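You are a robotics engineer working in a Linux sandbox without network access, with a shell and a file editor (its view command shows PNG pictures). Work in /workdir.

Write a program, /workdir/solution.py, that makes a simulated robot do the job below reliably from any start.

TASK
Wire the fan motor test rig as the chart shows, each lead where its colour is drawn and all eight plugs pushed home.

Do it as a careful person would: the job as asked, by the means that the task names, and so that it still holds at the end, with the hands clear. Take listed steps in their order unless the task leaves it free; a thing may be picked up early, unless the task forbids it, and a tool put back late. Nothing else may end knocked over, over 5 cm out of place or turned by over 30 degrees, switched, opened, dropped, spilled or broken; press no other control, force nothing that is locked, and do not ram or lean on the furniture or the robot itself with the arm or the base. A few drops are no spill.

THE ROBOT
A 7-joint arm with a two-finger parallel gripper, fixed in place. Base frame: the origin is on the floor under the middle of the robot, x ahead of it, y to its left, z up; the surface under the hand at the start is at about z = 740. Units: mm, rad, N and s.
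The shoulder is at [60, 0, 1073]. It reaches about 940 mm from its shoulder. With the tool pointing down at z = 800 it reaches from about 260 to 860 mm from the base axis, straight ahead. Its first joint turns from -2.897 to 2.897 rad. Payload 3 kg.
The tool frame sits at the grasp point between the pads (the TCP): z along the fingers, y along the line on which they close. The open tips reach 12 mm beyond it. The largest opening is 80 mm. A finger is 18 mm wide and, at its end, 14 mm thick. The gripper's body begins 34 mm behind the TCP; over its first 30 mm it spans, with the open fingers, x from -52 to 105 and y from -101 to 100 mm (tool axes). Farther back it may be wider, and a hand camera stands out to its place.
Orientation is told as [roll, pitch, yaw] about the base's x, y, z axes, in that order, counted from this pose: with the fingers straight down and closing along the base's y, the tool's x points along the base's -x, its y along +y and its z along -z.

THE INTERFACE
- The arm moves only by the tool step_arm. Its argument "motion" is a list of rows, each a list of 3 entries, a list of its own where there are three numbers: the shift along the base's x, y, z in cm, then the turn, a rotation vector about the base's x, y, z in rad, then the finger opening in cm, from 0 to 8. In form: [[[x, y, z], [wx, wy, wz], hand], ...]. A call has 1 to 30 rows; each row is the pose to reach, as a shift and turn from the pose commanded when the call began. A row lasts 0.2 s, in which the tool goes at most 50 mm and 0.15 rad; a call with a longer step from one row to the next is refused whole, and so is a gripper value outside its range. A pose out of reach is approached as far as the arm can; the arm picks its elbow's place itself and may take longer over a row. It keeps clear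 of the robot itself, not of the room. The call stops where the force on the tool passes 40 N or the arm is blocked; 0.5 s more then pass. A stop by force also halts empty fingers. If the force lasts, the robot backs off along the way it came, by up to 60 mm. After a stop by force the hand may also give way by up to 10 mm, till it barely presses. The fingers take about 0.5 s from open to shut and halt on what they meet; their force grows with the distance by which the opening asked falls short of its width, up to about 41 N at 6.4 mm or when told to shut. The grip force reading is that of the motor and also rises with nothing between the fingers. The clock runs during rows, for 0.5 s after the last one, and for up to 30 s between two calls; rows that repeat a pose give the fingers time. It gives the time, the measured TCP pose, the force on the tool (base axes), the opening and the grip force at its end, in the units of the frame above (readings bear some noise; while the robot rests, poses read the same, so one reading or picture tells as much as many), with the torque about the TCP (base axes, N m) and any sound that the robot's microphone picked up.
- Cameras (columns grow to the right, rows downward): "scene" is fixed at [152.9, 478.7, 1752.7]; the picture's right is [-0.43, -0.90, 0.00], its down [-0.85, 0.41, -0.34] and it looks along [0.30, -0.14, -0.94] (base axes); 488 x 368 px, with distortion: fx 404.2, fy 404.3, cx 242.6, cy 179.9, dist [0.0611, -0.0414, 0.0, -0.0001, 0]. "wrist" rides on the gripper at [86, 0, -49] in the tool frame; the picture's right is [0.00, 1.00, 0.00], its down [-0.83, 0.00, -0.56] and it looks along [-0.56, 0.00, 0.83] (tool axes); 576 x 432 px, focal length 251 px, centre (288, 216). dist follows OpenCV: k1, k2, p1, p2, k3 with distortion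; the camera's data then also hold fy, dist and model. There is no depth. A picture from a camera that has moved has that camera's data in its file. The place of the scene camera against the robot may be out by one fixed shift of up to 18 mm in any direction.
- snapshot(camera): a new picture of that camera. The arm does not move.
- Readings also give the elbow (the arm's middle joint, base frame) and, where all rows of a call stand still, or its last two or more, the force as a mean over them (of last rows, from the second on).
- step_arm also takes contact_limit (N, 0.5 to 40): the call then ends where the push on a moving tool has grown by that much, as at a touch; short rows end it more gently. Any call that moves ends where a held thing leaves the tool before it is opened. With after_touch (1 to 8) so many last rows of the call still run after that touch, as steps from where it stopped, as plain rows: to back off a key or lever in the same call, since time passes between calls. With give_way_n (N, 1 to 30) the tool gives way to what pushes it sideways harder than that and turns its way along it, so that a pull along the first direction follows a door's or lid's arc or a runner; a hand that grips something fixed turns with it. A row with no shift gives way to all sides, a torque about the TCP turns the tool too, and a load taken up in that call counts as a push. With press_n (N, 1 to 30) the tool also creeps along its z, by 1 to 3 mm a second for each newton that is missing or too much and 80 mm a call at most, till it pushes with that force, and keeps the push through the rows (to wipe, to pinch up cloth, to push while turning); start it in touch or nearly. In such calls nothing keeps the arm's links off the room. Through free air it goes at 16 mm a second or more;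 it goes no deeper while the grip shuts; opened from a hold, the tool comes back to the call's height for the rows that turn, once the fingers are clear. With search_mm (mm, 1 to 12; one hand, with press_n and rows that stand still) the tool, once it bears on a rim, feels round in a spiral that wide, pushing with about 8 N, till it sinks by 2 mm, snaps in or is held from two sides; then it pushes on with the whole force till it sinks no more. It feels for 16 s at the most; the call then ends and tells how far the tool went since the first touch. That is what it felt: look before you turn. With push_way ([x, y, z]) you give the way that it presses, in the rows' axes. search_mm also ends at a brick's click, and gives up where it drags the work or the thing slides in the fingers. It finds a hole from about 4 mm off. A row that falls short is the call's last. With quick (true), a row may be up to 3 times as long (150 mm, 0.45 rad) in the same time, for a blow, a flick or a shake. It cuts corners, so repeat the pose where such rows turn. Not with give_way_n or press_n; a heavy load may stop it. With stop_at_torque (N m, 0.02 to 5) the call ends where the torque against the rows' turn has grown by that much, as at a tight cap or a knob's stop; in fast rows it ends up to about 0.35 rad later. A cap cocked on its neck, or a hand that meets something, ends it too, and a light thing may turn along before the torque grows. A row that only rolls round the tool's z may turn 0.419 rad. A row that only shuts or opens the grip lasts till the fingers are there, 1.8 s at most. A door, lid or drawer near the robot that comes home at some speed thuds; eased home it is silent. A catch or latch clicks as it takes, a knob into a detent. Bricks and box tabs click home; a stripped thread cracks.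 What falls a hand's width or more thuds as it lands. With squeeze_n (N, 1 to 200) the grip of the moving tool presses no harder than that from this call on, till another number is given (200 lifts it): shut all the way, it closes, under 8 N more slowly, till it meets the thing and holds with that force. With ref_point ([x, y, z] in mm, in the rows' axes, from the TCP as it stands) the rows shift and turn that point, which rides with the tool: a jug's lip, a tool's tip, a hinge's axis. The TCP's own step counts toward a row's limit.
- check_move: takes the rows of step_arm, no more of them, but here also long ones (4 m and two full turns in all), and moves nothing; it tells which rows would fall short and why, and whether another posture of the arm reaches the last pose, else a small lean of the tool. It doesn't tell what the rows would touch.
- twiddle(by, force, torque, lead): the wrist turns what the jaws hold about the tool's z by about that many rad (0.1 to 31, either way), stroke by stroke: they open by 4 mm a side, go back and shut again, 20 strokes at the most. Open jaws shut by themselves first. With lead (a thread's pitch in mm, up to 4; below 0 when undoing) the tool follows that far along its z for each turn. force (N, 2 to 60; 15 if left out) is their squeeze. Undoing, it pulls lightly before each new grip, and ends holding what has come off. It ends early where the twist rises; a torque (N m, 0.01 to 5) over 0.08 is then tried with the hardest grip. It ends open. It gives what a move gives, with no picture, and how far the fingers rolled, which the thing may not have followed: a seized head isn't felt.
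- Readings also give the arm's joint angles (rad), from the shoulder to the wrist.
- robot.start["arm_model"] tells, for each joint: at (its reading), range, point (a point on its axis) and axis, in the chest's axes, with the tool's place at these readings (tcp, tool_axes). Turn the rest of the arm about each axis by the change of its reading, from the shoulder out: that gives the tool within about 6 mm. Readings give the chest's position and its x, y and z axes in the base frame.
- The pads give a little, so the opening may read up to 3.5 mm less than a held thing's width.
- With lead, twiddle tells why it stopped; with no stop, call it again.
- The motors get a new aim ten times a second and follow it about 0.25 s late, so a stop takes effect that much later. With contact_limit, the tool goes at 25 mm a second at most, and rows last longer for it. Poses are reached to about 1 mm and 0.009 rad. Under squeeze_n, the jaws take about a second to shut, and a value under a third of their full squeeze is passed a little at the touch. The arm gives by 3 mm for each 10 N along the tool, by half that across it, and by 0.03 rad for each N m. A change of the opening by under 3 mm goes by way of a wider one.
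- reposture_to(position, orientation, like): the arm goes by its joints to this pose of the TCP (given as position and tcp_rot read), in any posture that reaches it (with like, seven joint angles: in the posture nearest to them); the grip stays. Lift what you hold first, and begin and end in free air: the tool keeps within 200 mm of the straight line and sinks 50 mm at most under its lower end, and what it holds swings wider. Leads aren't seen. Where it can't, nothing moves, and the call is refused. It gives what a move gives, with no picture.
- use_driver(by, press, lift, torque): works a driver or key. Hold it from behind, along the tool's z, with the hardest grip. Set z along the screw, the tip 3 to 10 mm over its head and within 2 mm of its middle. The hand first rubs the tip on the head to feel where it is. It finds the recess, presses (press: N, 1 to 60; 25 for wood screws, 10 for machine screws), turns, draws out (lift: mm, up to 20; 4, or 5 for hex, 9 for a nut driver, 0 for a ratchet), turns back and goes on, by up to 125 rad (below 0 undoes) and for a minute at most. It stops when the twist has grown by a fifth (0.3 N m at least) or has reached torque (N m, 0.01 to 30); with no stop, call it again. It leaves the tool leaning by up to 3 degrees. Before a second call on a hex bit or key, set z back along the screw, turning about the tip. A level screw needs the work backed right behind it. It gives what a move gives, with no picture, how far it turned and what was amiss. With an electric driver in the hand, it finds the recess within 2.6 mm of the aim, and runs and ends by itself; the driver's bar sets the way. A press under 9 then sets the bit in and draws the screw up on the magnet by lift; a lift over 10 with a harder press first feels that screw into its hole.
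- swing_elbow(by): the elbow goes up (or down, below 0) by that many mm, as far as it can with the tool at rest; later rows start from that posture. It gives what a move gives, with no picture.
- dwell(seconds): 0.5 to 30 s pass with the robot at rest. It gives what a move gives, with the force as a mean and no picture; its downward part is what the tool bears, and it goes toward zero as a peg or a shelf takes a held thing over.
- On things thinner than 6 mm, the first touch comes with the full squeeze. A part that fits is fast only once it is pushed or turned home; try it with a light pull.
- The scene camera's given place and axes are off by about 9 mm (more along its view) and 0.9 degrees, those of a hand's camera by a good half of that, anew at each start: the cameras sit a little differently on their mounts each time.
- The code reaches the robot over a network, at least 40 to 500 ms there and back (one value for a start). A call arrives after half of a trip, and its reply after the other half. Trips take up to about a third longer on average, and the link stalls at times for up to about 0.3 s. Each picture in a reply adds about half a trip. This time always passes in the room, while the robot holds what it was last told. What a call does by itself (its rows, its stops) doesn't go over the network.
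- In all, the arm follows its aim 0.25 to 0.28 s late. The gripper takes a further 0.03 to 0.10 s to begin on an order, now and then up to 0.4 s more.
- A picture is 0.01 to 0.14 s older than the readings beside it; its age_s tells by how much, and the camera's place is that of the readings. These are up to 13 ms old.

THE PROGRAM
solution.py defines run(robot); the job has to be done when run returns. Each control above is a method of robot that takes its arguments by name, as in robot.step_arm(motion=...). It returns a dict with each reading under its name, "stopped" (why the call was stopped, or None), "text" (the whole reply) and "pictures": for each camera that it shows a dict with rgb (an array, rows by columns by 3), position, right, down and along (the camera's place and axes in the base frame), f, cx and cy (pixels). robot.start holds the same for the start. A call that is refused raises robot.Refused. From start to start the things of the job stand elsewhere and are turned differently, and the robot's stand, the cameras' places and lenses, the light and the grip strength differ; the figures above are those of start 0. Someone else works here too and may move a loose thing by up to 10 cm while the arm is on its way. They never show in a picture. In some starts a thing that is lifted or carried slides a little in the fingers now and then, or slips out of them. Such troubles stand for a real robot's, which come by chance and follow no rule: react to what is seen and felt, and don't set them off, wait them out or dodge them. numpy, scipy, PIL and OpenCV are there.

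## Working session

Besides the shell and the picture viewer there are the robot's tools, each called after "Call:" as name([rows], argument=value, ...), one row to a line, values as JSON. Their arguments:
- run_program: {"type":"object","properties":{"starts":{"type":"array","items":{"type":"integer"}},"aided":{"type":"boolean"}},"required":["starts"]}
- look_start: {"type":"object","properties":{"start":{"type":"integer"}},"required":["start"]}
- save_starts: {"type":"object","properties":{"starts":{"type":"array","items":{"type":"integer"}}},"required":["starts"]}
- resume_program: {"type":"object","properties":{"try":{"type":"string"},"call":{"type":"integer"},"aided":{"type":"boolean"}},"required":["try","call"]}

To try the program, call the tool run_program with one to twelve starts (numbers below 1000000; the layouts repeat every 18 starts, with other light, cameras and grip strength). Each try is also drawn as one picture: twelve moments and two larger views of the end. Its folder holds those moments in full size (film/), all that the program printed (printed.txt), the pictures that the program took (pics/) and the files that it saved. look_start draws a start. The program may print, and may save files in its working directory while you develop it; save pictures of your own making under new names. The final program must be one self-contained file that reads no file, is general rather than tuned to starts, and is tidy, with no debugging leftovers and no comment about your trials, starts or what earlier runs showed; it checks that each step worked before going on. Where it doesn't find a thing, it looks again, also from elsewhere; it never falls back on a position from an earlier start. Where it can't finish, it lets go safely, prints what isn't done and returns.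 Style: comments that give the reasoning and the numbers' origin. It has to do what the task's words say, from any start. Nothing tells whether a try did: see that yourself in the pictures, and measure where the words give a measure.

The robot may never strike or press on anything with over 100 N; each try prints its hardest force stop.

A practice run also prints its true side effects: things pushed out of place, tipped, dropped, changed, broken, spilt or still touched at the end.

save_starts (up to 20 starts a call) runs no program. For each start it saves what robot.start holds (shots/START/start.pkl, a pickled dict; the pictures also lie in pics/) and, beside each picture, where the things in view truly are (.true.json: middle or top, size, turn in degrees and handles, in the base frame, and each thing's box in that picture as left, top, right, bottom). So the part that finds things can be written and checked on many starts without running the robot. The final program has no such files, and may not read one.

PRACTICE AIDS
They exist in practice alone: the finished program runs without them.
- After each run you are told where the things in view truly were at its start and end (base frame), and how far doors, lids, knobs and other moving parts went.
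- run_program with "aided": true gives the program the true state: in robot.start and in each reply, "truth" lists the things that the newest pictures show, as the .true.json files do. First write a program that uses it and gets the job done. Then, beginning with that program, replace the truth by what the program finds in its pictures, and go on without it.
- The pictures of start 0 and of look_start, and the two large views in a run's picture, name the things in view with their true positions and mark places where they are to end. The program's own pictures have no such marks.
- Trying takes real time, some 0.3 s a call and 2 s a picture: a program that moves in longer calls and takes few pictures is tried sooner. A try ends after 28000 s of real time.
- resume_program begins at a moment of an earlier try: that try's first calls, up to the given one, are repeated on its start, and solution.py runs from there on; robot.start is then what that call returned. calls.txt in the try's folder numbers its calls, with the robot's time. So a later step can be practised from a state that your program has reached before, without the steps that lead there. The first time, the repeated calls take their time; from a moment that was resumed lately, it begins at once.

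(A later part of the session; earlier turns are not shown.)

View /workdir/sheet_205.png

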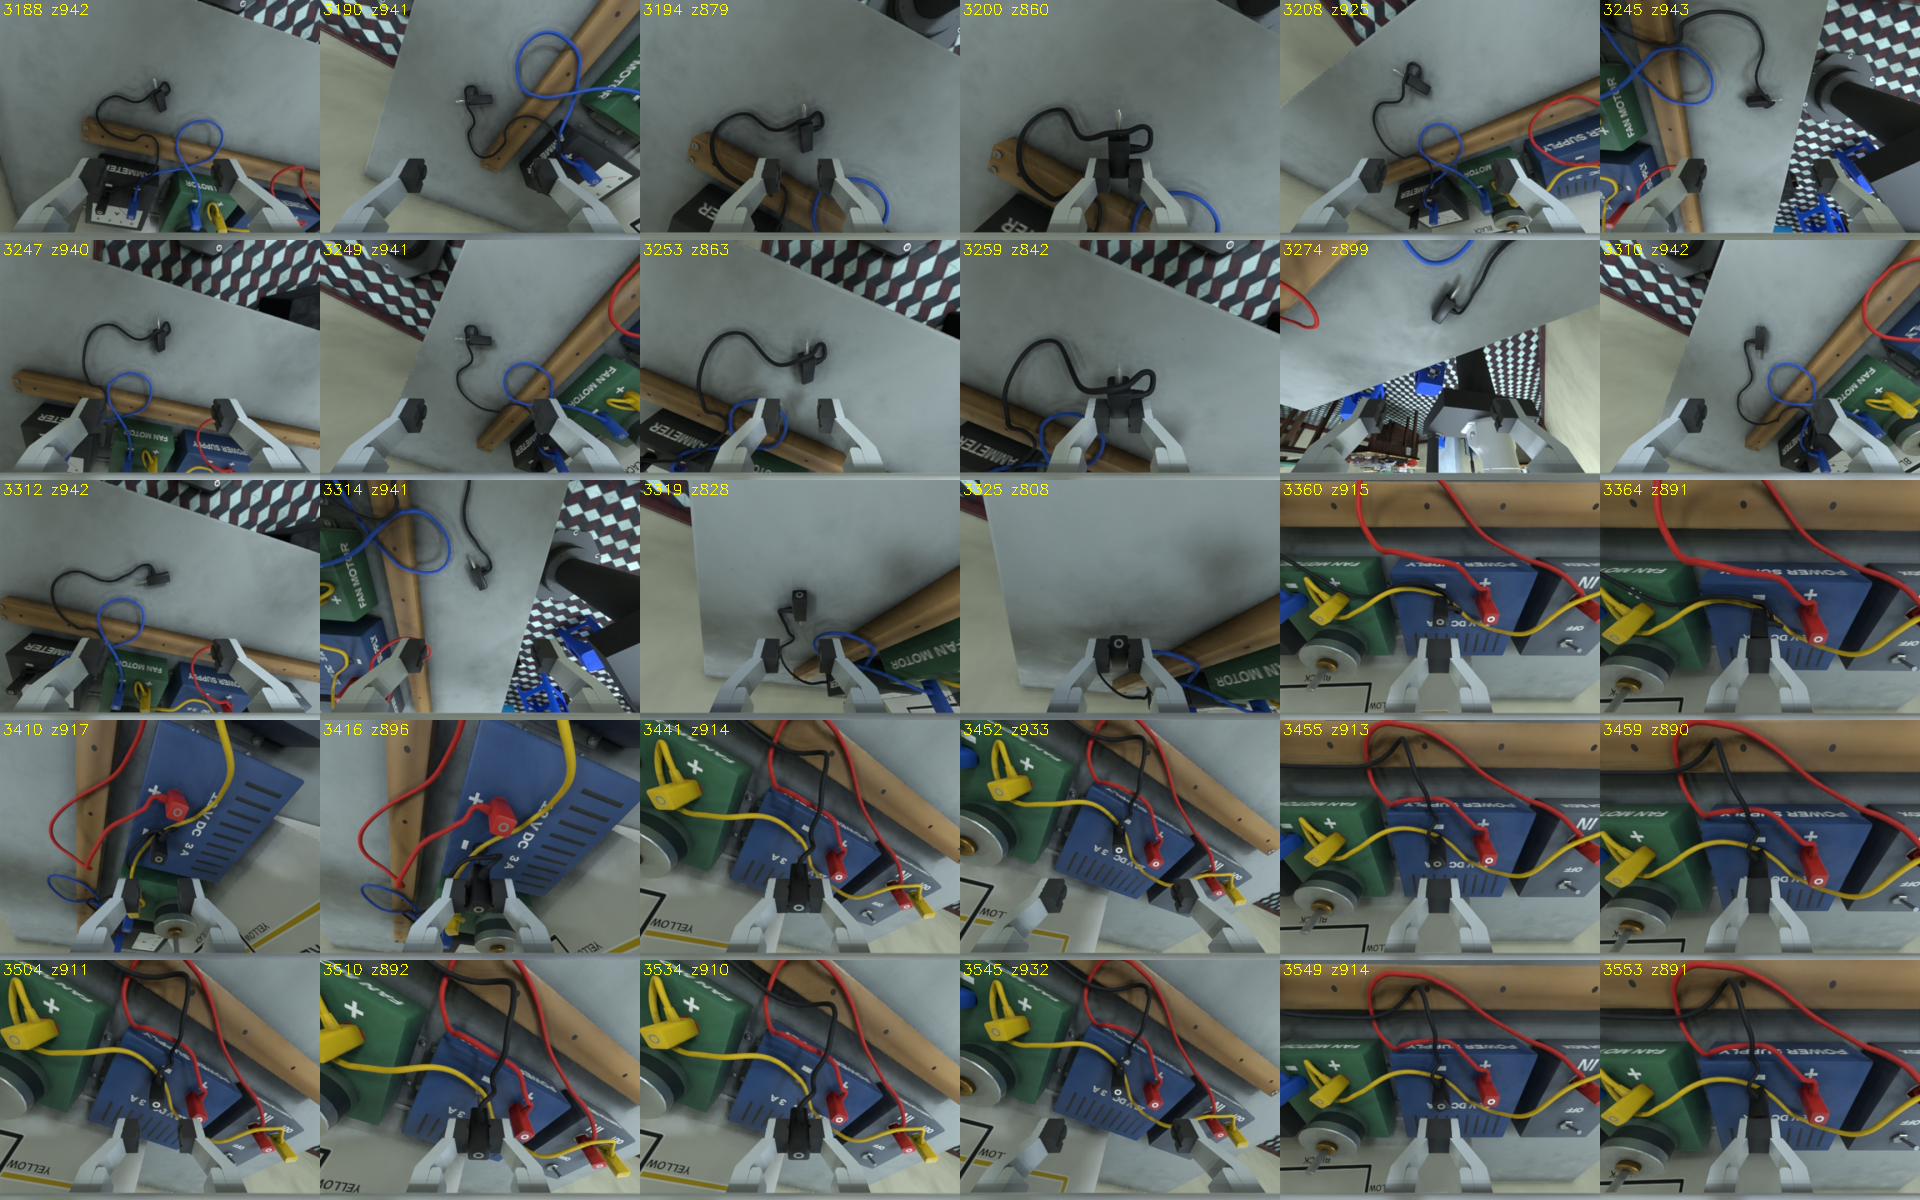

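View /workdir/sheet_209.png

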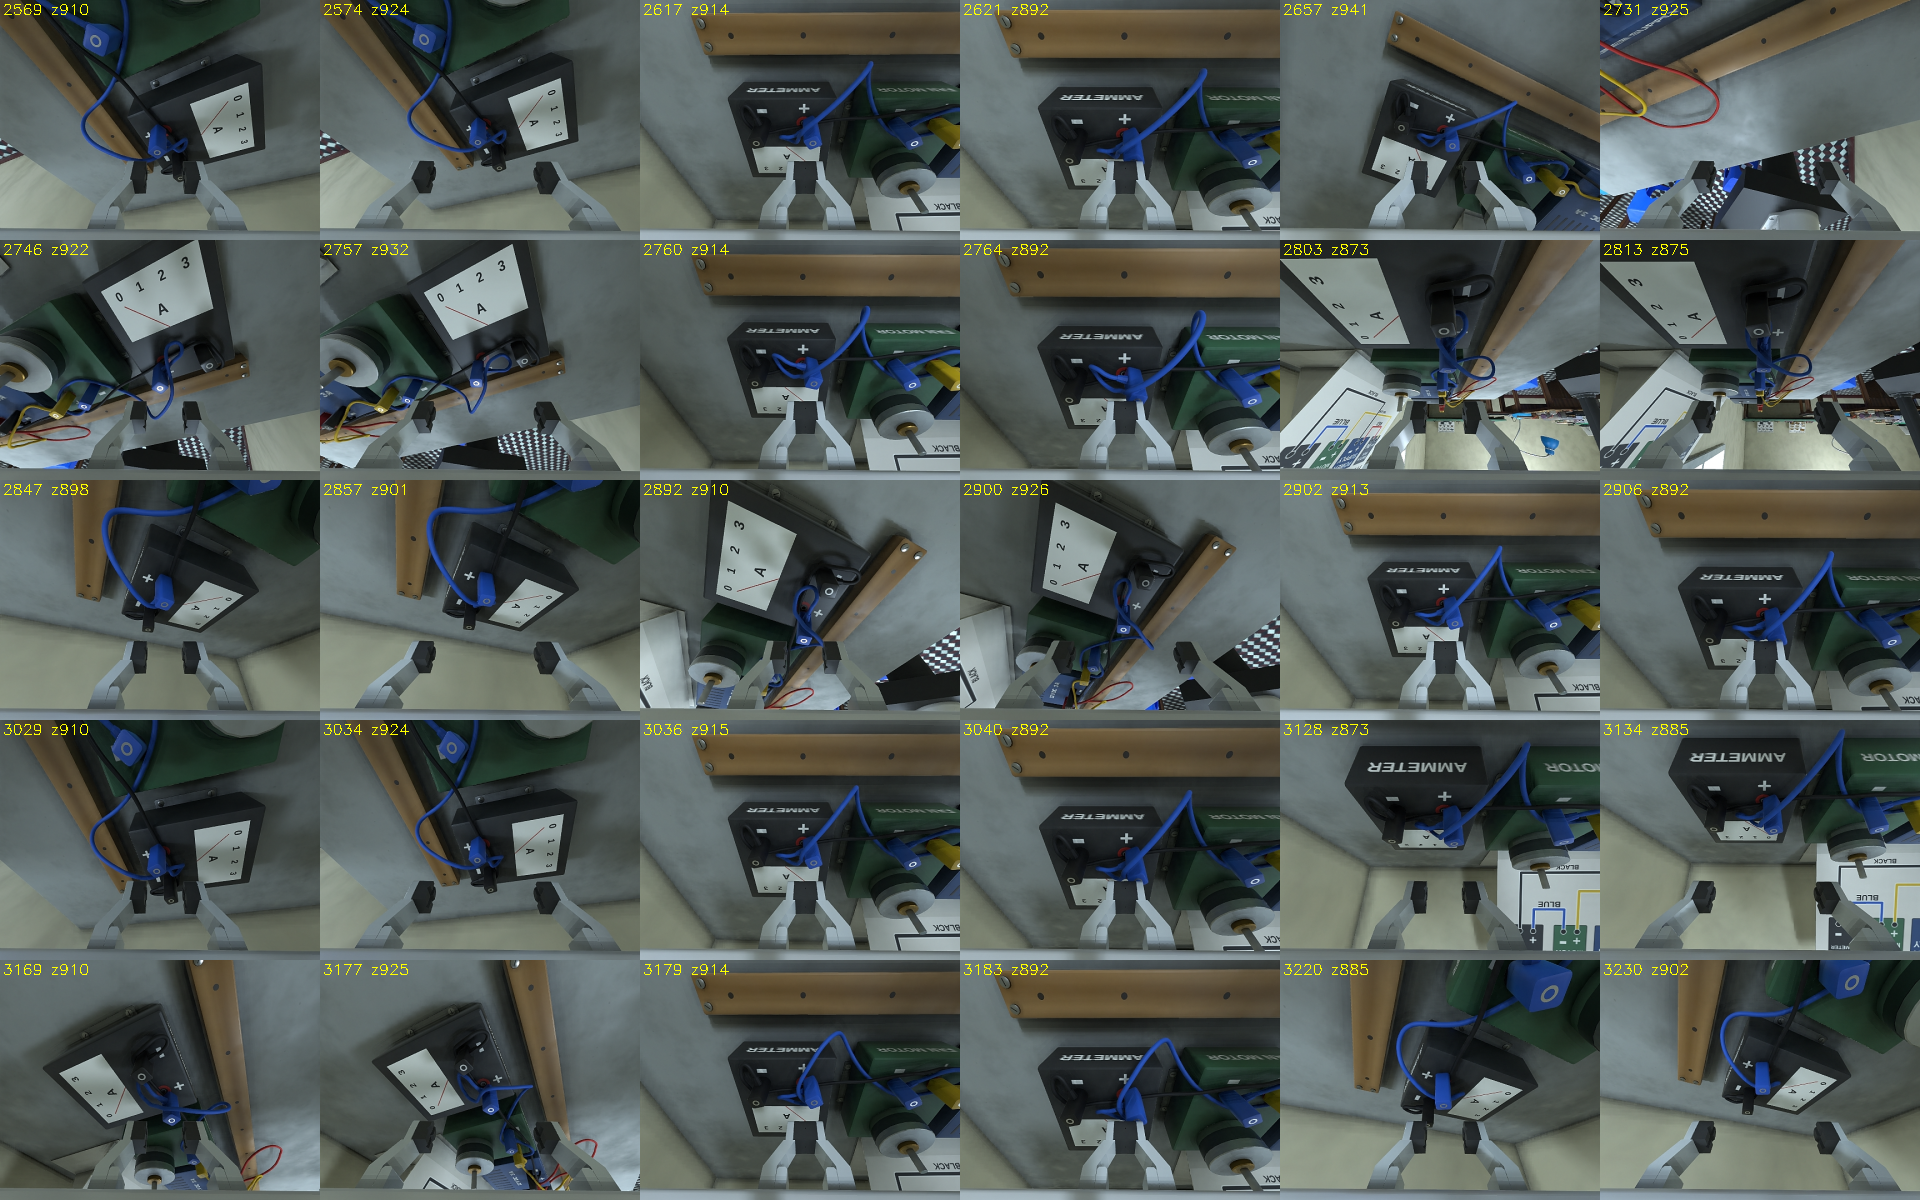

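```bash
cd /workdir && sed -n 1113,1596p solution.py
```

```text
class Scene:
    """What has been seen of the leads."""

    def __init__(self):
        self.clouds = {colour: np.zeros((0, 3)) for colour in COLOURS}
        self.loose, self.seated = [], {}
        self.pinched = Counter()           # how often a plug has stood proud in each socket

    def update(self, views, low, high):
        """Replace what is known between two corners with what these views show there."""
        def within(points, rim=0):
            return ((points[..., :2] >= np.add(low[:2], rim)) & (points[..., :2] < np.add(high[:2], -rim))).all(-1)

        for colour, points in carve(views, low, high).items():
            self.clouds[colour] = np.vstack([self.clouds[colour][~within(self.clouds[colour])], points])
            for plug in self.seated.values():
                points = points[~plug.holds(points, 8.0)]
            # A plug that the border cuts is better known from before.
            found = [plug for plug in find_plugs(colour, points, views) if within(plug.centre, 12)]
            found += [plug for plug in self.plugs(colour) if not within(plug.centre, 12)
                      and not any(np.linalg.norm(plug.centre - other.centre) < 15 for other in found)]
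            left = 2 - sum(plug.colour == colour for plug in self.seated.values())
            self.loose = [plug for plug in self.loose if plug.colour != colour] + found[:left]

    def unseen(self, views, y_low, y_high):
        """The sockets between these limits in which the views don't show the plug that should be there."""
        def votes(plug):
            near = [view for view in views if abs(view.t[1] - plug.centre[1]) < 200]
            return votes_for(near, plug.colour, plug.at(np.linspace(-11, 9, 6)[None], 0, 0)).mean() if near else 1

        return [socket for socket, plug in self.seated.items()
                if y_low < plug.centre[1] < y_high and votes(plug) < -0.25]

    def forget(self, plug):
        self.loose = [other for other in self.loose if other is not plug]
        self.seated = {socket: other for socket, other in self.seated.items() if other is not plug}

    def home(self, *sockets):
        return all(socket in self.seated and not self.seated[socket].proud for socket in sockets)

    def plugs(self, colour):
        return [plug for plug in self.loose if plug.colour == colour]

    def all_plugs(self):
        return [*self.loose, *self.seated.values()]

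    def covered(self, socket, but=None):
        """Whether a cable lies where a plug in this socket would come down on it."""
        off = np.vstack([points for colour, points in self.clouds.items() if colour != but]) - MARKS[socket]
        return ((np.hypot(off[:, 0], off[:, 1]) < HALF[1] + 2) & (off[:, 2] > 0) & (off[:, 2] < 25)).sum() > 4

    def taken(self, socket, but=None):
        """Whether a plug that isn't home stands in this socket or lies on it."""
        return any(plug.holds(MARKS[socket] + 10 * UP, 7.0) for plug in self.loose if plug is not but)

    def buried(self, colour, beads):
        """Whether another loose lead lies across this one at any of these beads."""
        done = [plug.colour for plug in self.seated.values()]
        others = [points for name, points in self.clouds.items() if name != colour and done.count(name) < 2]
        return (Relief(np.vstack([np.zeros((0, 3)), *others])).above(beads) < -3).sum() > 1

    def firm(self, but=None):
        """The relief of the rig and of the plugs that have been made out well."""
        plugs = [plug for plug in self.all_plugs() if plug is not but and plug.known]
        return Relief(np.vstack([np.zeros((0, 3))] + [plug.at(*PLUG_POINTS.T) for plug in plugs]), FIXED)

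    def soft(self, colours=COLOURS):
        """The relief of the cables, without the excess that carving leaves round plugs."""
        points = np.vstack([self.clouds[colour] for colour in colours])
        for plug in self.all_plugs():
            if plug.known:
                points = points[~plug.holds(points, 3.0) & ~plug.holds(points - 7 * UP, 1.0)]
        return Relief(points)


PLUG_OPENING, CABLE_OPENING = 28.0, 16.0   # some 6 mm of play on either side
SOCKETS = MARKS[:len(SOCKET_Y)]
BERTH_X = -170.0                           # a finger's span from the rail, and well short of the table's edge
BERTHS = lattice([BERTH_X, BERTH_X - 22], np.arange(-340, 341, 20), [HALF[2]])
HEADINGS = np.radians(np.arange(0, 360, 15))
PIN = np.array([1.0, 0.0, 0.0])
PIN_DOWN = np.array([[0.0, 1.0, 0.0], [0.0, 0.0, -1.0], [-1.0, 0.0, 0.0]])


def make_hold(down, slant, place, lift):
    """The tool's pose in the frame of a plug that it holds by two sides.

    The fingers point to the face "down", at the angle "slant" to the pin (above 0 with the
    camera on the pin's side). The TCP is "place" along the plug and "lift" off its axis."""
    x, z = np.sin(slant) * PIN - np.cos(slant) * down, np.cos(slant) * PIN + np.sin(slant) * down
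    return place * PIN - lift * down * np.copysign(1, slant), np.column_stack([x, np.cross(z, x), z])


def slant_of(hold):
    return np.arctan2(hold[1][0, 0], hold[1][0, 2])


def make_holds():
    """All holds worth trying, as arrays of place, axes, cost and kind (face and slant)."""
    pad, holds = lattice(np.arange(-8.5, 9), [0], np.arange(-8.5, 12)), []
    slants = np.radians([0, 15, 30, 45, 55, 65, 77, 90, 110, 135, 160,
                         -15, -30, -45, -60, -68, -76, -88, -100, -120, -145, -160])
    kinds = product(range(4), slants)
    for (kind, (face, slant)), place, lift in product(enumerate(kinds), (-14, -12, -10, -8.5, -5, -2, 2, 6),
                                                      (0, 3, 5, 6.2, 7.5, 8.8, 10.2)):
        p, R = make_hold(turn(face * np.pi / 2 * PIN)[:, 2], slant, place, lift)
        covered = posed(pad, p, R)
        area = (np.abs(covered) < HALF).all(1).sum()
        to_sleeve = np.hypot(covered[:, 0] - SLEEVE_X, covered[:, 2]).min() if face % 2 == 0 else np.inf
        # The gripper's body begins 34 mm behind the TCP; the pin has to stay clear of it.
        behind = (p - (HALF[0] + PIN_LENGTH) * PIN) @ R[:, 2]
        if area >= 90 and to_sleeve > 5.5 and behind < 31 and (place < 0 or abs(slant) > 2):
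            holds.append((p, R, ramp(area, 220, 60) + 0.2 * ramp(to_sleeve, 8, 5), kind))
    return [np.array(column) for column in zip(*holds)]


HOLD_P, HOLD_R, HOLD_COST, HOLD_KIND = make_holds()
# Beyond these slants, the hand's body or its camera meets the rig before the plug is home.
SLANTS_TO_INSERT = np.radians([-77, 56])


def carried(centres, frames, hold):
    """The tool's poses that put a plug, held thus, at these poses."""
    return centres + (frames @ hold[0][..., None])[..., 0], frames @ hold[1]


def cheapest(steps):
    return min((step for step in steps if step and step.cost < np.inf), key=lambda step: step.cost, default=None)


def charged(step, charge, **more):
    return step and SimpleNamespace(**{**vars(step), "cost": step.cost + charge, **more})


def shuts_in(step, end):
    """Whether a step would lay its lead over the end of another that is still behind the rail."""
    if step.kind != "connect" or step.plug.stands or step.colour == end.colour or end.at[0] < RAIL_X[0]:
        return False
    span = sorted([SOCKET_Y[step.socket], step.end.other[1]])
    return span[0] - 50 < end.at[1] < span[1] + 50


class Planner:
    """Rates grasps and places in the scene as last seen. A cost of 1 is a fair risk."""

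    def __init__(self, arm, scene, wiring, failures, detours):
        self.arm, self.scene, self.wiring, self.failures, self.detours = arm, scene, wiring, failures, detours
        self.firm, self.soft = scene.firm(), scene.soft()
        self.prospects = cache(self.prospects)

    def free_sockets(self, end):
        """The sockets of an end's lead that no other plug is in."""
        return [socket for socket in self.wiring[end.colour] if self.scene.seated.get(socket, end.plug) is end.plug]

    def anchored(self, end):
        """Whether the lead's other plug is in its socket."""
        return len(self.free_sockets(end)) == 1

    def heading(self, p, R):
        return self.arm.angles(p, R)[0]

    def pose_cost(self, p, R, opening, firm):
        """Infinite where the hand would hit something or can't reach."""
        fingers, body = firm.clearance(p, R, opening)
        strain = np.maximum(self.arm.strain(p, R), self.arm.strain(p + 60 * UP, R))
        pressed = -self.soft.above(posed(BODY, p, R)).min(-1)
        tight = firm.above(posed(finger_points(opening), p, R), wide=True).min(-1) < -2
        cost = strain + 0.5 * ramp(body, 15, 4) + 0.5 * ramp(pressed, 0, 30) + 0.6 * tight
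        return np.where((fingers > 0.8) & (body > 4) & (strain < 1), cost, np.inf)

    def failed_here(self, p, R):
        """A charge for each earlier failure with much the same pose."""
        return sum(ramp(np.linalg.norm(p - q, axis=-1), 40, 10) * (0.3 + ramp((R * S).sum((-1, -2)), 2.6, 2.95))
                   for q, S in self.failures)

    # ----- steps that take hold of a plug

    def grasp_cost(self, p, R, firm):
        """For poses that take a plug or let it go. A forearm that is turned over makes for long ways."""
        return (self.pose_cost(p, R, PLUG_OPENING, firm) + self.failed_here(p, R)
                + 1.5 * ramp(np.abs(self.arm.forearm_roll(p, R)), 0.8, 1.8))

    def grasps(self, plug, firm):
        """The best grasp of each kind. A plug that is rolled may end up held by two edges."""
        level = (np.arctan2(plug.R[2, 2], plug.R[2, 1]) + np.pi / 4) % (np.pi / 2) - np.pi / 4
        rolls = [-0.42, -0.21, 0, 0.21, 0.42] if abs(plug.axis[2]) > 0.7 else np.unique([0, level / 2, level])
        hold, roll = lattice(np.arange(len(HOLD_P)), rolls).T
        hold = hold.astype(int)
        p, R = carried(plug.centre, plug.R @ turn(np.outer(roll, PIN)), (HOLD_P[hold], HOLD_R[hold]))
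        fit = (R[:, 2, 2] < -0.6) & (np.abs(R[:, 2, 1]) < 0.35)
        fit[fit] = firm.above(posed(finger_points(PLUG_OPENING)[::4], p[fit], R[fit])).min(-1) > 0
        if not fit.any():
            return []
        p, R, hold, roll = p[fit], R[fit], hold[fit], roll[fit]
        cables = sum(self.soft.brushed(posed(finger_points(opening), p, R)) for opening in (0, PLUG_OPENING))
        cost = (HOLD_COST[hold] + 0.7 * ramp(np.abs(roll), 0, 0.5) + 4 * cables + self.grasp_cost(p, R, firm)
                + 0.5 * ramp(plug.quality, 0.55, 0.45))
        order = np.argsort(cost)
        return [SimpleNamespace(cost=cost[k], colour=plug.colour, plug=plug, at=plug.centre,
                                p=p[k], R=R[k], hold=(HOLD_P[hold[k]], HOLD_R[hold[k]]))
                for k in order[np.unique(HOLD_KIND[hold[order]], return_index=True)[1]] if cost[k] < np.inf]

    def seats(self, hold, socket, firm, heading):
        """Poses of the tool with the plug home in this socket, the best first."""
        frames = yawed(np.radians(np.arange(0, 360, 6))) @ PIN_DOWN
        p, R = carried(SOCKETS[socket] + HALF[0] * UP, frames, hold)
        # The cable should leave towards the front, not across a socket that is still free, and
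        # be twisted little. A leaning hand has most room if it comes straight from the front.
        ways, care = frames[:, :, 1], 4 if self.scene.pinched[socket] else 1
        cost = (self.pose_cost(p, R, PLUG_OPENING, firm) + np.hypot(R[:, 0, 2], R[:, 1, 2]) - R[:, 0, 2]
                + care * (0.6 * (1 + ways[:, 0]) + 0.3 * np.abs(self.heading(p, R) - heading)))
        for other in set(range(len(SOCKETS))) - {socket, *self.scene.seated}:
            apart = SOCKETS[other] - SOCKETS[socket]
            cost += (np.linalg.norm(apart) < 60) * ramp(ways @ unit(apart) + 0.5 * ways[:, 0], 0.3, 1.0)
        return [SimpleNamespace(cost=cost[k], p=p[k], R=R[k], frame=frames[k])
                for k in np.argsort(cost) if cost[k] < np.inf]

    def stretches(self, step):
        """Poses of the tool from which to draw the lead of an upright plug taut, the best first.

        The pin leans towards the other plug, so that a loop slips off it. On the way back, the
        sleeve has to turn to the front by way of that plug's side, or it winds a new loop."""
        anchor, firm, stretches = step.end.other, self.scene.firm(but=step.plug), []
        side = np.sign(SOCKET_Y[step.socket] - anchor[1])
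        for aside in np.radians(np.arange(-15, 61, 15)):
            outwards = yawed(np.pi - side * aside)
            centres = anchor + np.outer([0.65 * LEAD_LENGTH, LEAD_LENGTH + 30], outwards @ unit([1, 0, 0.4]))
            p, R = carried(centres, np.array([outwards @ yawed(np.pi) @ turn([0, -0.45, 0]) @ PIN_DOWN] * 2), step.hold)
            cost, heading = self.pose_cost(p, R, PLUG_OPENING, firm).max() - 0.5 * aside, self.heading(p[0], R[0])
            for seat in self.seats(step.hold, step.socket, firm, heading)[:1] if cost < np.inf else []:
                wrong_way = side * (self.heading(seat.p, seat.R) - heading) > 0
                stretches.append(SimpleNamespace(cost=cost + seat.cost + 3 * wrong_way, p=p[0], R=R[0]))
        return sorted(stretches, key=lambda stretch: stretch.cost)

    def twist(self, plug):
        """A grasp from above of a plug that is in, and the hand's axes once it has turned the plug's
        cable towards the front. None if it points there, or if no free socket is near enough to be covered."""
        needed = np.arctan2(plug.R[1, 1], -plug.R[0, 1])
        free = [y for socket, y in enumerate(SOCKET_Y) if socket not in self.scene.seated]
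        if abs(needed) < 0.6 or all(abs(y - plug.centre[1]) > 170 for y in free):
            return None
        p, firm, strokes = plug.centre + 14 * UP, self.scene.firm(but=plug), []
        for quarter in range(4):
            R = tool_axes(quarter * np.pi / 2 - needed * np.linspace(1, 0, 10))
            cost = self.pose_cost(np.tile(p, (len(R), 1)), R, PLUG_OPENING, firm)
            # The motor's shaft may cut a stroke short. The fingers are best clear of the sleeve.
            last = len(list(takewhile(np.isfinite, cost))) - 1
            if last > 1:
                strokes.append(SimpleNamespace(cost=cost[:last + 1].max() - 0.4 * last + 0.3 * (quarter % 2),
                                               colour=plug.colour, p=p, R=R[0], turned=R[last]))
        return cheapest(strokes)

    def socket_for(self, end):
        """The socket for an end: of two, the one it is in, the one on its side, or the one that isn't covered."""
        def cost(socket):
            # A taut lead would drag its other plug over the rail.
            return (2 * ramp(np.linalg.norm(end.other - SOCKETS[socket]), 0.75 * LEAD_LENGTH, LEAD_LENGTH)
                    + 0.5 * ((end.at[1] > end.other[1]) != (socket == min(self.wiring[end.colour])))
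                    + self.scene.covered(socket, but=end.colour) + 5 * self.scene.taken(socket, but=end.plug)
                    - 10 * (socket in self.scene.seated))
        return min(self.free_sockets(end), key=cost)

    def plug_steps(self, end):
        """What can be done by each grasp of an end's plug."""
        plug, socket, steps = end.plug, self.socket_for(end), []
        firm = self.scene.firm(but=plug)
        charge = (ramp(plug.sure, 0.7, 0.2) + self.scene.covered(socket, but=plug.colour)
                  + 1.5 * plug.proud * (self.scene.pinched[socket] - 1))
        free = not self.scene.taken(socket, but=plug)
        for grasp in self.grasps(plug, firm):
            slant = slant_of(grasp.hold)
            # A plug that stands pin up is best laid down once its lead can be drawn taut.
            upturned = ramp(abs(slant), 1.8, 2.8) * (0.4 if self.anchored(end) else 2)
            steps.append(charged(grasp, self.detour(end) - 0.7 + upturned, kind="lay_out", end=end))
            if free and SLANTS_TO_INSERT[0] < slant < SLANTS_TO_INSERT[1]:
                for seat in self.seats(grasp.hold, socket, firm, self.heading(grasp.p, grasp.R))[:1]:
                    steps.append(charged(grasp, charge + 0.4 * seat.cost + 0.25 * abs(slant),
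                                         kind="connect", end=end, socket=socket))
        return steps

    def detour(self, end):
        """The charge for a step that only brings a plug into the open; it grows while that doesn't help."""
        return 3.2 + 0.5 * self.detours[end.colour]

    def spot_cost(self, spots, end):
        """How fit places on the open table are for the plug at this end."""
        cost = np.abs(spots[:, 1] - 0.7 * SOCKET_Y[self.socket_for(end)] - 0.3 * end.at[1]) / 250
        for plug in self.scene.loose:
            if plug is not end.plug:
                cost += 2 * ramp(np.linalg.norm(spots - plug.centre, axis=1), 110, 45)
        for name, points in self.scene.clouds.items():
            if name != end.colour and len(points):
                cost += 1.3 * ramp(cKDTree(points[:, :2]).query(spots[:, :2])[0], 45, 12)
        # A slack lead coils up over its plug; a taut one drags its other end, or pulls at a socket.
        stretch = np.linalg.norm(spots - end.other, axis=1) / LEAD_LENGTH
        return cost + ramp(stretch, 0.6, 0.25) + ramp(stretch, 0.7, 0.9) * (10 if self.anchored(end) else 1)

    def prospects(self, socket, quarter):
        """The likely cost of connecting a plug that lies on one of its four sides, by berth and heading."""
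        centres = np.repeat(BERTHS, len(HEADINGS), 0)
        frames = np.tile(yawed(HEADINGS) @ turn(quarter * np.pi / 2 * PIN), (len(BERTHS), 1, 1))
        cost = np.full(len(centres), 5.0)
        for slant in np.radians([-76, -68, 45, 55]):
            hold = make_hold(-np.sign(slant) * frames[0, 2], slant, -12, 8.8)
            p, R = carried(centres, frames, hold)
            for seat in self.seats(hold, socket, self.firm, np.pi * (slant < 0))[:1]:
                cost = np.minimum(cost, self.grasp_cost(p + UP, R, self.firm) + 0.4 * seat.cost + 0.25 * abs(slant))
        # Once the plug is let go, its cable turns it by up to some 30 degrees.
        return ndimage.uniform_filter1d(cost.reshape(len(BERTHS), -1), 5, mode="wrap")

    def berths(self, step):
        """Poses of the tool that lay the held plug on the open table, where it is easy to take."""
        end, pitches = step.end, np.radians([-30, -15, 0, 25, 45, 65])
        # A plug that is let go with its pin up may stay standing on its tail.
        rises = -np.cos(slant_of(step.hold) + pitches)
        pitches = pitches[np.argsort(np.abs(rises + 0.15))[:3]]
        # One that is laid on its sleeve stays propped up by it, so the hand then leans sideways.
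        rolls = [-0.8, 0.8] if step.hold[1][1, 2] > 0.3 else [0]
        berth, heading, pitch, roll = lattice(np.arange(len(BERTHS)), HEADINGS[::len(rolls)], pitches, rolls).T
        berth, R = berth.astype(int), yawed(heading) @ turn(np.outer(roll, [1, 0, 0])) @ tool_axes(0, pitch)
        frames, spots = R @ step.hold[1].T, BERTHS[berth]
        p = carried(spots * [1, 1, 0] - np.outer((frames[:, 2] @ PLUG_POINTS.T).min(1), UP), frames, step.hold)[0]
        fingers, body = FIXED.clearance(p, R, PLUG_OPENING)
        drop = np.maximum(np.maximum(3 - fingers, 8 - body), 0)
        p, pins = p + np.outer(drop, UP), frames[:, :, 0]
        quarter = np.round(np.arctan2(frames[:, 2, 1], frames[:, 2, 2]) / (np.pi / 2)).astype(int) % 4
        way = np.round(np.arctan2(pins[:, 1], pins[:, 0]) / HEADINGS[1]).astype(int) % len(HEADINGS)
        socket = self.socket_for(end)
        cost = sum(np.where(quarter == k, self.prospects(socket, k)[berth, way], 0) for k in np.unique(quarter))
        # The cable turns the plug least if it leaves towards its other end, and isn't under it.
        near = end.cable.beads[(end.along > 35) & (end.along < 90)]
        stem = unit((near.mean(0) - end.plug.centre) @ end.plug.R) if len(near) else np.array([0, 1, 0])
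        # A lead keeps its bends, and they bring the plug back to the same attitude. Drawn taut, it loses them.
        taut = self.anchored(end) and (end.plug.axis[2] > 0.5 or self.detours[end.colour] > 3)
        if taut:
            stem, far = 2 * unit([1, 0.5, 0]), end.other + LEAD_LENGTH * unit(spots - end.other)
            cost += 3 * ramp(np.abs(far[:, 1]), 330, 400) + 3 * ramp(far[:, 0], -320, -400)
        cost += 0.5 * (1 - (frames @ stem * unit(end.other - spots)).sum(1)) + 2 * ramp(frames[:, 2, 1], -0.3, -0.8)
        cost += (self.spot_cost(BERTHS, end)[berth] + 1.5 * np.abs(pins[:, 2] + 0.15) + 3 * ramp(pins[:, 2], 0.2, 0.7)
                 + 0.25 * np.abs(self.heading(p, R) - self.heading(step.p, step.R)) + 0.4 * np.abs(pitch)
                 + np.where(drop < 32 + 60 * np.abs(roll), drop / 25, np.inf)
                 + self.grasp_cost(p + 2 * UP, R, self.firm))
        return [SimpleNamespace(cost=cost[k], p=p[k], R=R[k], taut=taut)
                for k in np.argsort(cost)[:12] if cost[k] < np.inf]

    # ----- steps that take hold of a cable

    def loose_ends(self, colour):
        """Each end of a lead that isn't home: where it is last seen, how much cable may be hidden
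        beyond that, where the other end is, and its plug if that has been made out."""
        plugs = [plug for plug in self.scene.all_plugs() if plug.colour == colour and plug.known]
        cable = Cable(self.scene.clouds[colour], plugs)
        if not plugs and not len(cable.beads):
            return []
        outlets = [plug.outlet for plug in plugs] or [cable.one_end()]
        along, (point, way), length = cable.trace(*outlets)
        if len(plugs) == 2:
            length += np.linalg.norm(point - outlets[1][0])
            hidden = 0
        else:
            outlets.append((point, -way))
            hidden = np.clip((LEAD_LENGTH - length) * (1 if plugs else 0.6), 15, 170)
        ends = []
        for k, plug in enumerate((plugs + [None, None])[:2]):
            end = SimpleNamespace(colour=colour, cable=cable, plug=plug, at=outlets[k][0], other=outlets[1 - k][0],
                                  hidden=0 if plug else hidden, length=length, along=np.abs(along - k * length))
            # A plug that is home needs nothing more; an end without a plug needs some trace of its lead.
            home = plug and plug not in self.scene.loose and not plug.proud
            if not home and (plug or length or self.anchored(end)):
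                ends.append(end)
        return ends

    def fetch(self, end, near=None):
        """The best way to lift an end out by its cable and lay it on the open table."""
        cable, hang = end.cable, end.along + end.hidden
        # If the other plug is in, only a grip in this half of the lead can lift the end clear.
        usable = (hang > 22) & (hang < (0.47 if self.anchored(end) else 0.8) * LEAD_LENGTH) & (cable.girth < 6)
        # A cable that is carved thick isn't placed well enough, but a closer look may change that.
        if near is not None:
            usable &= (np.linalg.norm(cable.beads - near, axis=1) < 45) & (cable.girth < 3.2)
        if not usable.any():
            return None
        bead, turned, pitch = lattice(np.flatnonzero(usable), np.radians([-25, 0, 25, 155, 180, 205]),
                                      np.radians([0, 25])).T
        bead = bead.astype(int)
        at, way, hang = cable.beads[bead], cable.ways[bead], hang[bead]
        at[:, 2] = np.maximum(at[:, 2], ground(at) + 2)
        R = tool_axes(np.arctan2(way[:, 1], way[:, 0]) + turned, pitch)
        # The cable should lie 10 mm above the fingertips, as far as what is under them allows.
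        p = at - 2 * R[:, :, 2]
        fingers, body = self.firm.clearance(p, R, CABLE_OPENING)
        rise = np.maximum(np.maximum(0.9 - fingers, 4.1 - body), 0)
        p = p + rise[:, None] * UP
        strangers = self.scene.soft([colour for colour in COLOURS if colour != end.colour])
        cost = (0.8 * ramp(rise, 5, 9) + np.where(rise > 10.5, np.inf, 0) + np.abs(hang - 60) / 120
                + np.abs(np.sin(turned)) + 0.7 * pitch + ramp(cable.girth[bead], 2.2, 3.2) + way[:, 2] ** 2
                + 2 * cable.crowded(end.along)[bead] + 8 * strangers.brushed(posed(finger_points(0), p, R))
                + 3 * self.soft.brushed(posed(finger_points(CABLE_OPENING + 2), p, R))
                + self.pose_cost(p, R, CABLE_OPENING, self.firm) + self.failed_here(p, R))
        k = np.argmin(cost)
        step = SimpleNamespace(cost=cost[k], kind="fetch", colour=end.colour, end=end, at=at[k], p=p[k], R=R[k],
                               hang=hang[k], tether=LEAD_LENGTH + 100)
        if self.anchored(end):
            # The rest of the lead keeps the hand near its socket; bends use up some of it.
            step.tether = max(0.85 * (end.length - end.along[bead[k]]), np.linalg.norm(step.at - end.other), 110)
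        return self.with_landing(step)

    def pull_out(self, end):
        """The last resort for an end that is out of reach: unplug the lead, and lift all of it by that plug."""
        socket, plug = next(item for item in self.scene.seated.items() if item[1].colour == end.colour)
        grasp = cheapest(g for g in self.grasps(plug, self.scene.firm(but=plug)) if abs(slant_of(g.hold)) < 0.3)
        return grasp and self.with_landing(charged(grasp, self.detour(end) + 3, kind="pull_out", end=end, socket=socket,
                                                   hang=LEAD_LENGTH, tether=2 * LEAD_LENGTH))

    def with_landing(self, step):
        """Add the spot where the hanging plug is to touch the table, and where the hand then comes to rest."""
        end = step.end
        # The first 70 mm of cable are stiff enough to keep the plug off to one side. What is
        # longer dangles, so the hand then comes down on a slant, towards the other end.
        aside = ((end.plug.centre if end.plug else end.at) - step.at) * [1, 1, 0] * ramp(step.hang, 170, 70)
        aside *= min(1, 55 / (np.linalg.norm(aside) + 1))
        x, y, side = lattice([BERTH_X], np.arange(-340, 341, 20), [-1, 1]).T
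        spots = np.column_stack([x, y, np.zeros(len(x))])
        rests = spots - aside + np.outer(side, [0, max(step.hang - 70, 0), 0])
        cost = (self.spot_cost(spots, end) + 0.6 * (side * (end.other[1] - y) < 0)
                + 5 * ramp(np.abs(rests[:, 1]), 330, 370))
        step.spot, step.rest = spots[np.argmin(cost)] - aside, rests[np.argmin(cost)]
        return step

    # ----- choosing

    def reseat(self, end, steps):
        """The best of these steps for a plug that stands proud. It mostly stands on a loop of its
        own cable, which only a pull against the other plug takes out; so that goes in first."""
        if not self.anchored(end):
            return charged(cheapest(steps), 10)
        return cheapest(charged(step, 0.5 * min([5] + [stretch.cost for stretch in self.stretches(step)]))
                        if step.kind == "connect" else step for step in steps[:12])

    def step_for(self, end, near=None):
        """The best step for one loose end."""
        steps = sorted(self.plug_steps(end) if end.plug else [], key=lambda step: step.cost)
        step = cheapest(steps)
        if end.plug and end.plug.proud:
            return self.reseat(end, steps)
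        if not step or step.cost > self.detour(end):
            # Fetching doesn't turn a plug, so it is of little use to one that is in the open already.
            in_the_open = ramp(end.plug.centre[0], -120, -140) * ramp(end.plug.centre[0], -240, -220) if step else 0
            step = cheapest([step, charged(self.fetch(end, near), self.detour(end) + 1.2 * in_the_open)])
        if self.anchored(end) and near is None and (not step or step.cost > self.detour(end) + 3):
            step = cheapest([step, self.pull_out(end)])
        if step and step.kind == "lay_out" and near is not None:
            # The grasp decides how the plug can be laid down.
            step = cheapest(charged(grasp, 0.7 * berth.cost) for grasp in [s for s in steps if s.kind == "lay_out"][:6]
                            for berth in self.berths(grasp)[:1])
        # The lead on top goes first, or it would be dragged along. A plug that stands on its pin
        # falls as soon as a lead near it is moved, and one at the table's edge may go over.
        standing = step and step.kind == "connect" and end.plug.stands
        return charged(step, 1.0 * self.scene.buried(end.colour, end.cable.beads[end.along < 280])
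                       - 1.0 * bool(standing) - 1.0 * ramp(end.at[0], -225, -265))

    def choose(self, like=None):
        """The next step; or, after a closer look, the best one for the same end."""
        if like:
            ends = sorted(self.loose_ends(like.colour), key=lambda end: np.linalg.norm(end.at - like.end.at))
            return self.step_for(ends[0], like.at) if ends else None
        ends = [end for colour, pair in self.wiring.items() if not self.scene.home(*pair)
                for end in self.loose_ends(colour)]
        steps = [step for step in map(self.step_for, ends) if step]
        return cheapest(charged(step, 4 * any(shuts_in(step, end) for end in ends)) for step in steps)


CRUISE = 150.0                             # the TCP's height for crossing plugs, switch and motor
PARK = np.array([-230.0, 60.0, 280.0])     # high over the middle of the open table
# Where the camera stands for a survey: place, heading and pitch in degrees. One row looks at the
# boxes' tops, one from the front, and one from behind, down into the gap between rail and boxes.
TOP_ROW = [((-190, y, 290), 0, -12) for y in (240, 80, -80, -230)]
FRONT_ROW = [((-250, -300, 250), -15, 10), *[((-240, y, 250), 0, 10) for y in (-150, 0, 150, 300)],
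             ((-190, 380, 250), 0, 0)]
BACK_ROW = [((-45, y, 240), 165 + y / 12, 22) for y in (360, 210, 70, -70, -200, -320)]
# The pads give, so a plug reads 13 mm by its sides and up to 19 by its edges, a cable about 2.
PLUG_WIDTHS, CABLE_WIDTHS = (11.5, 20.0), (0.7, 6.0)
```

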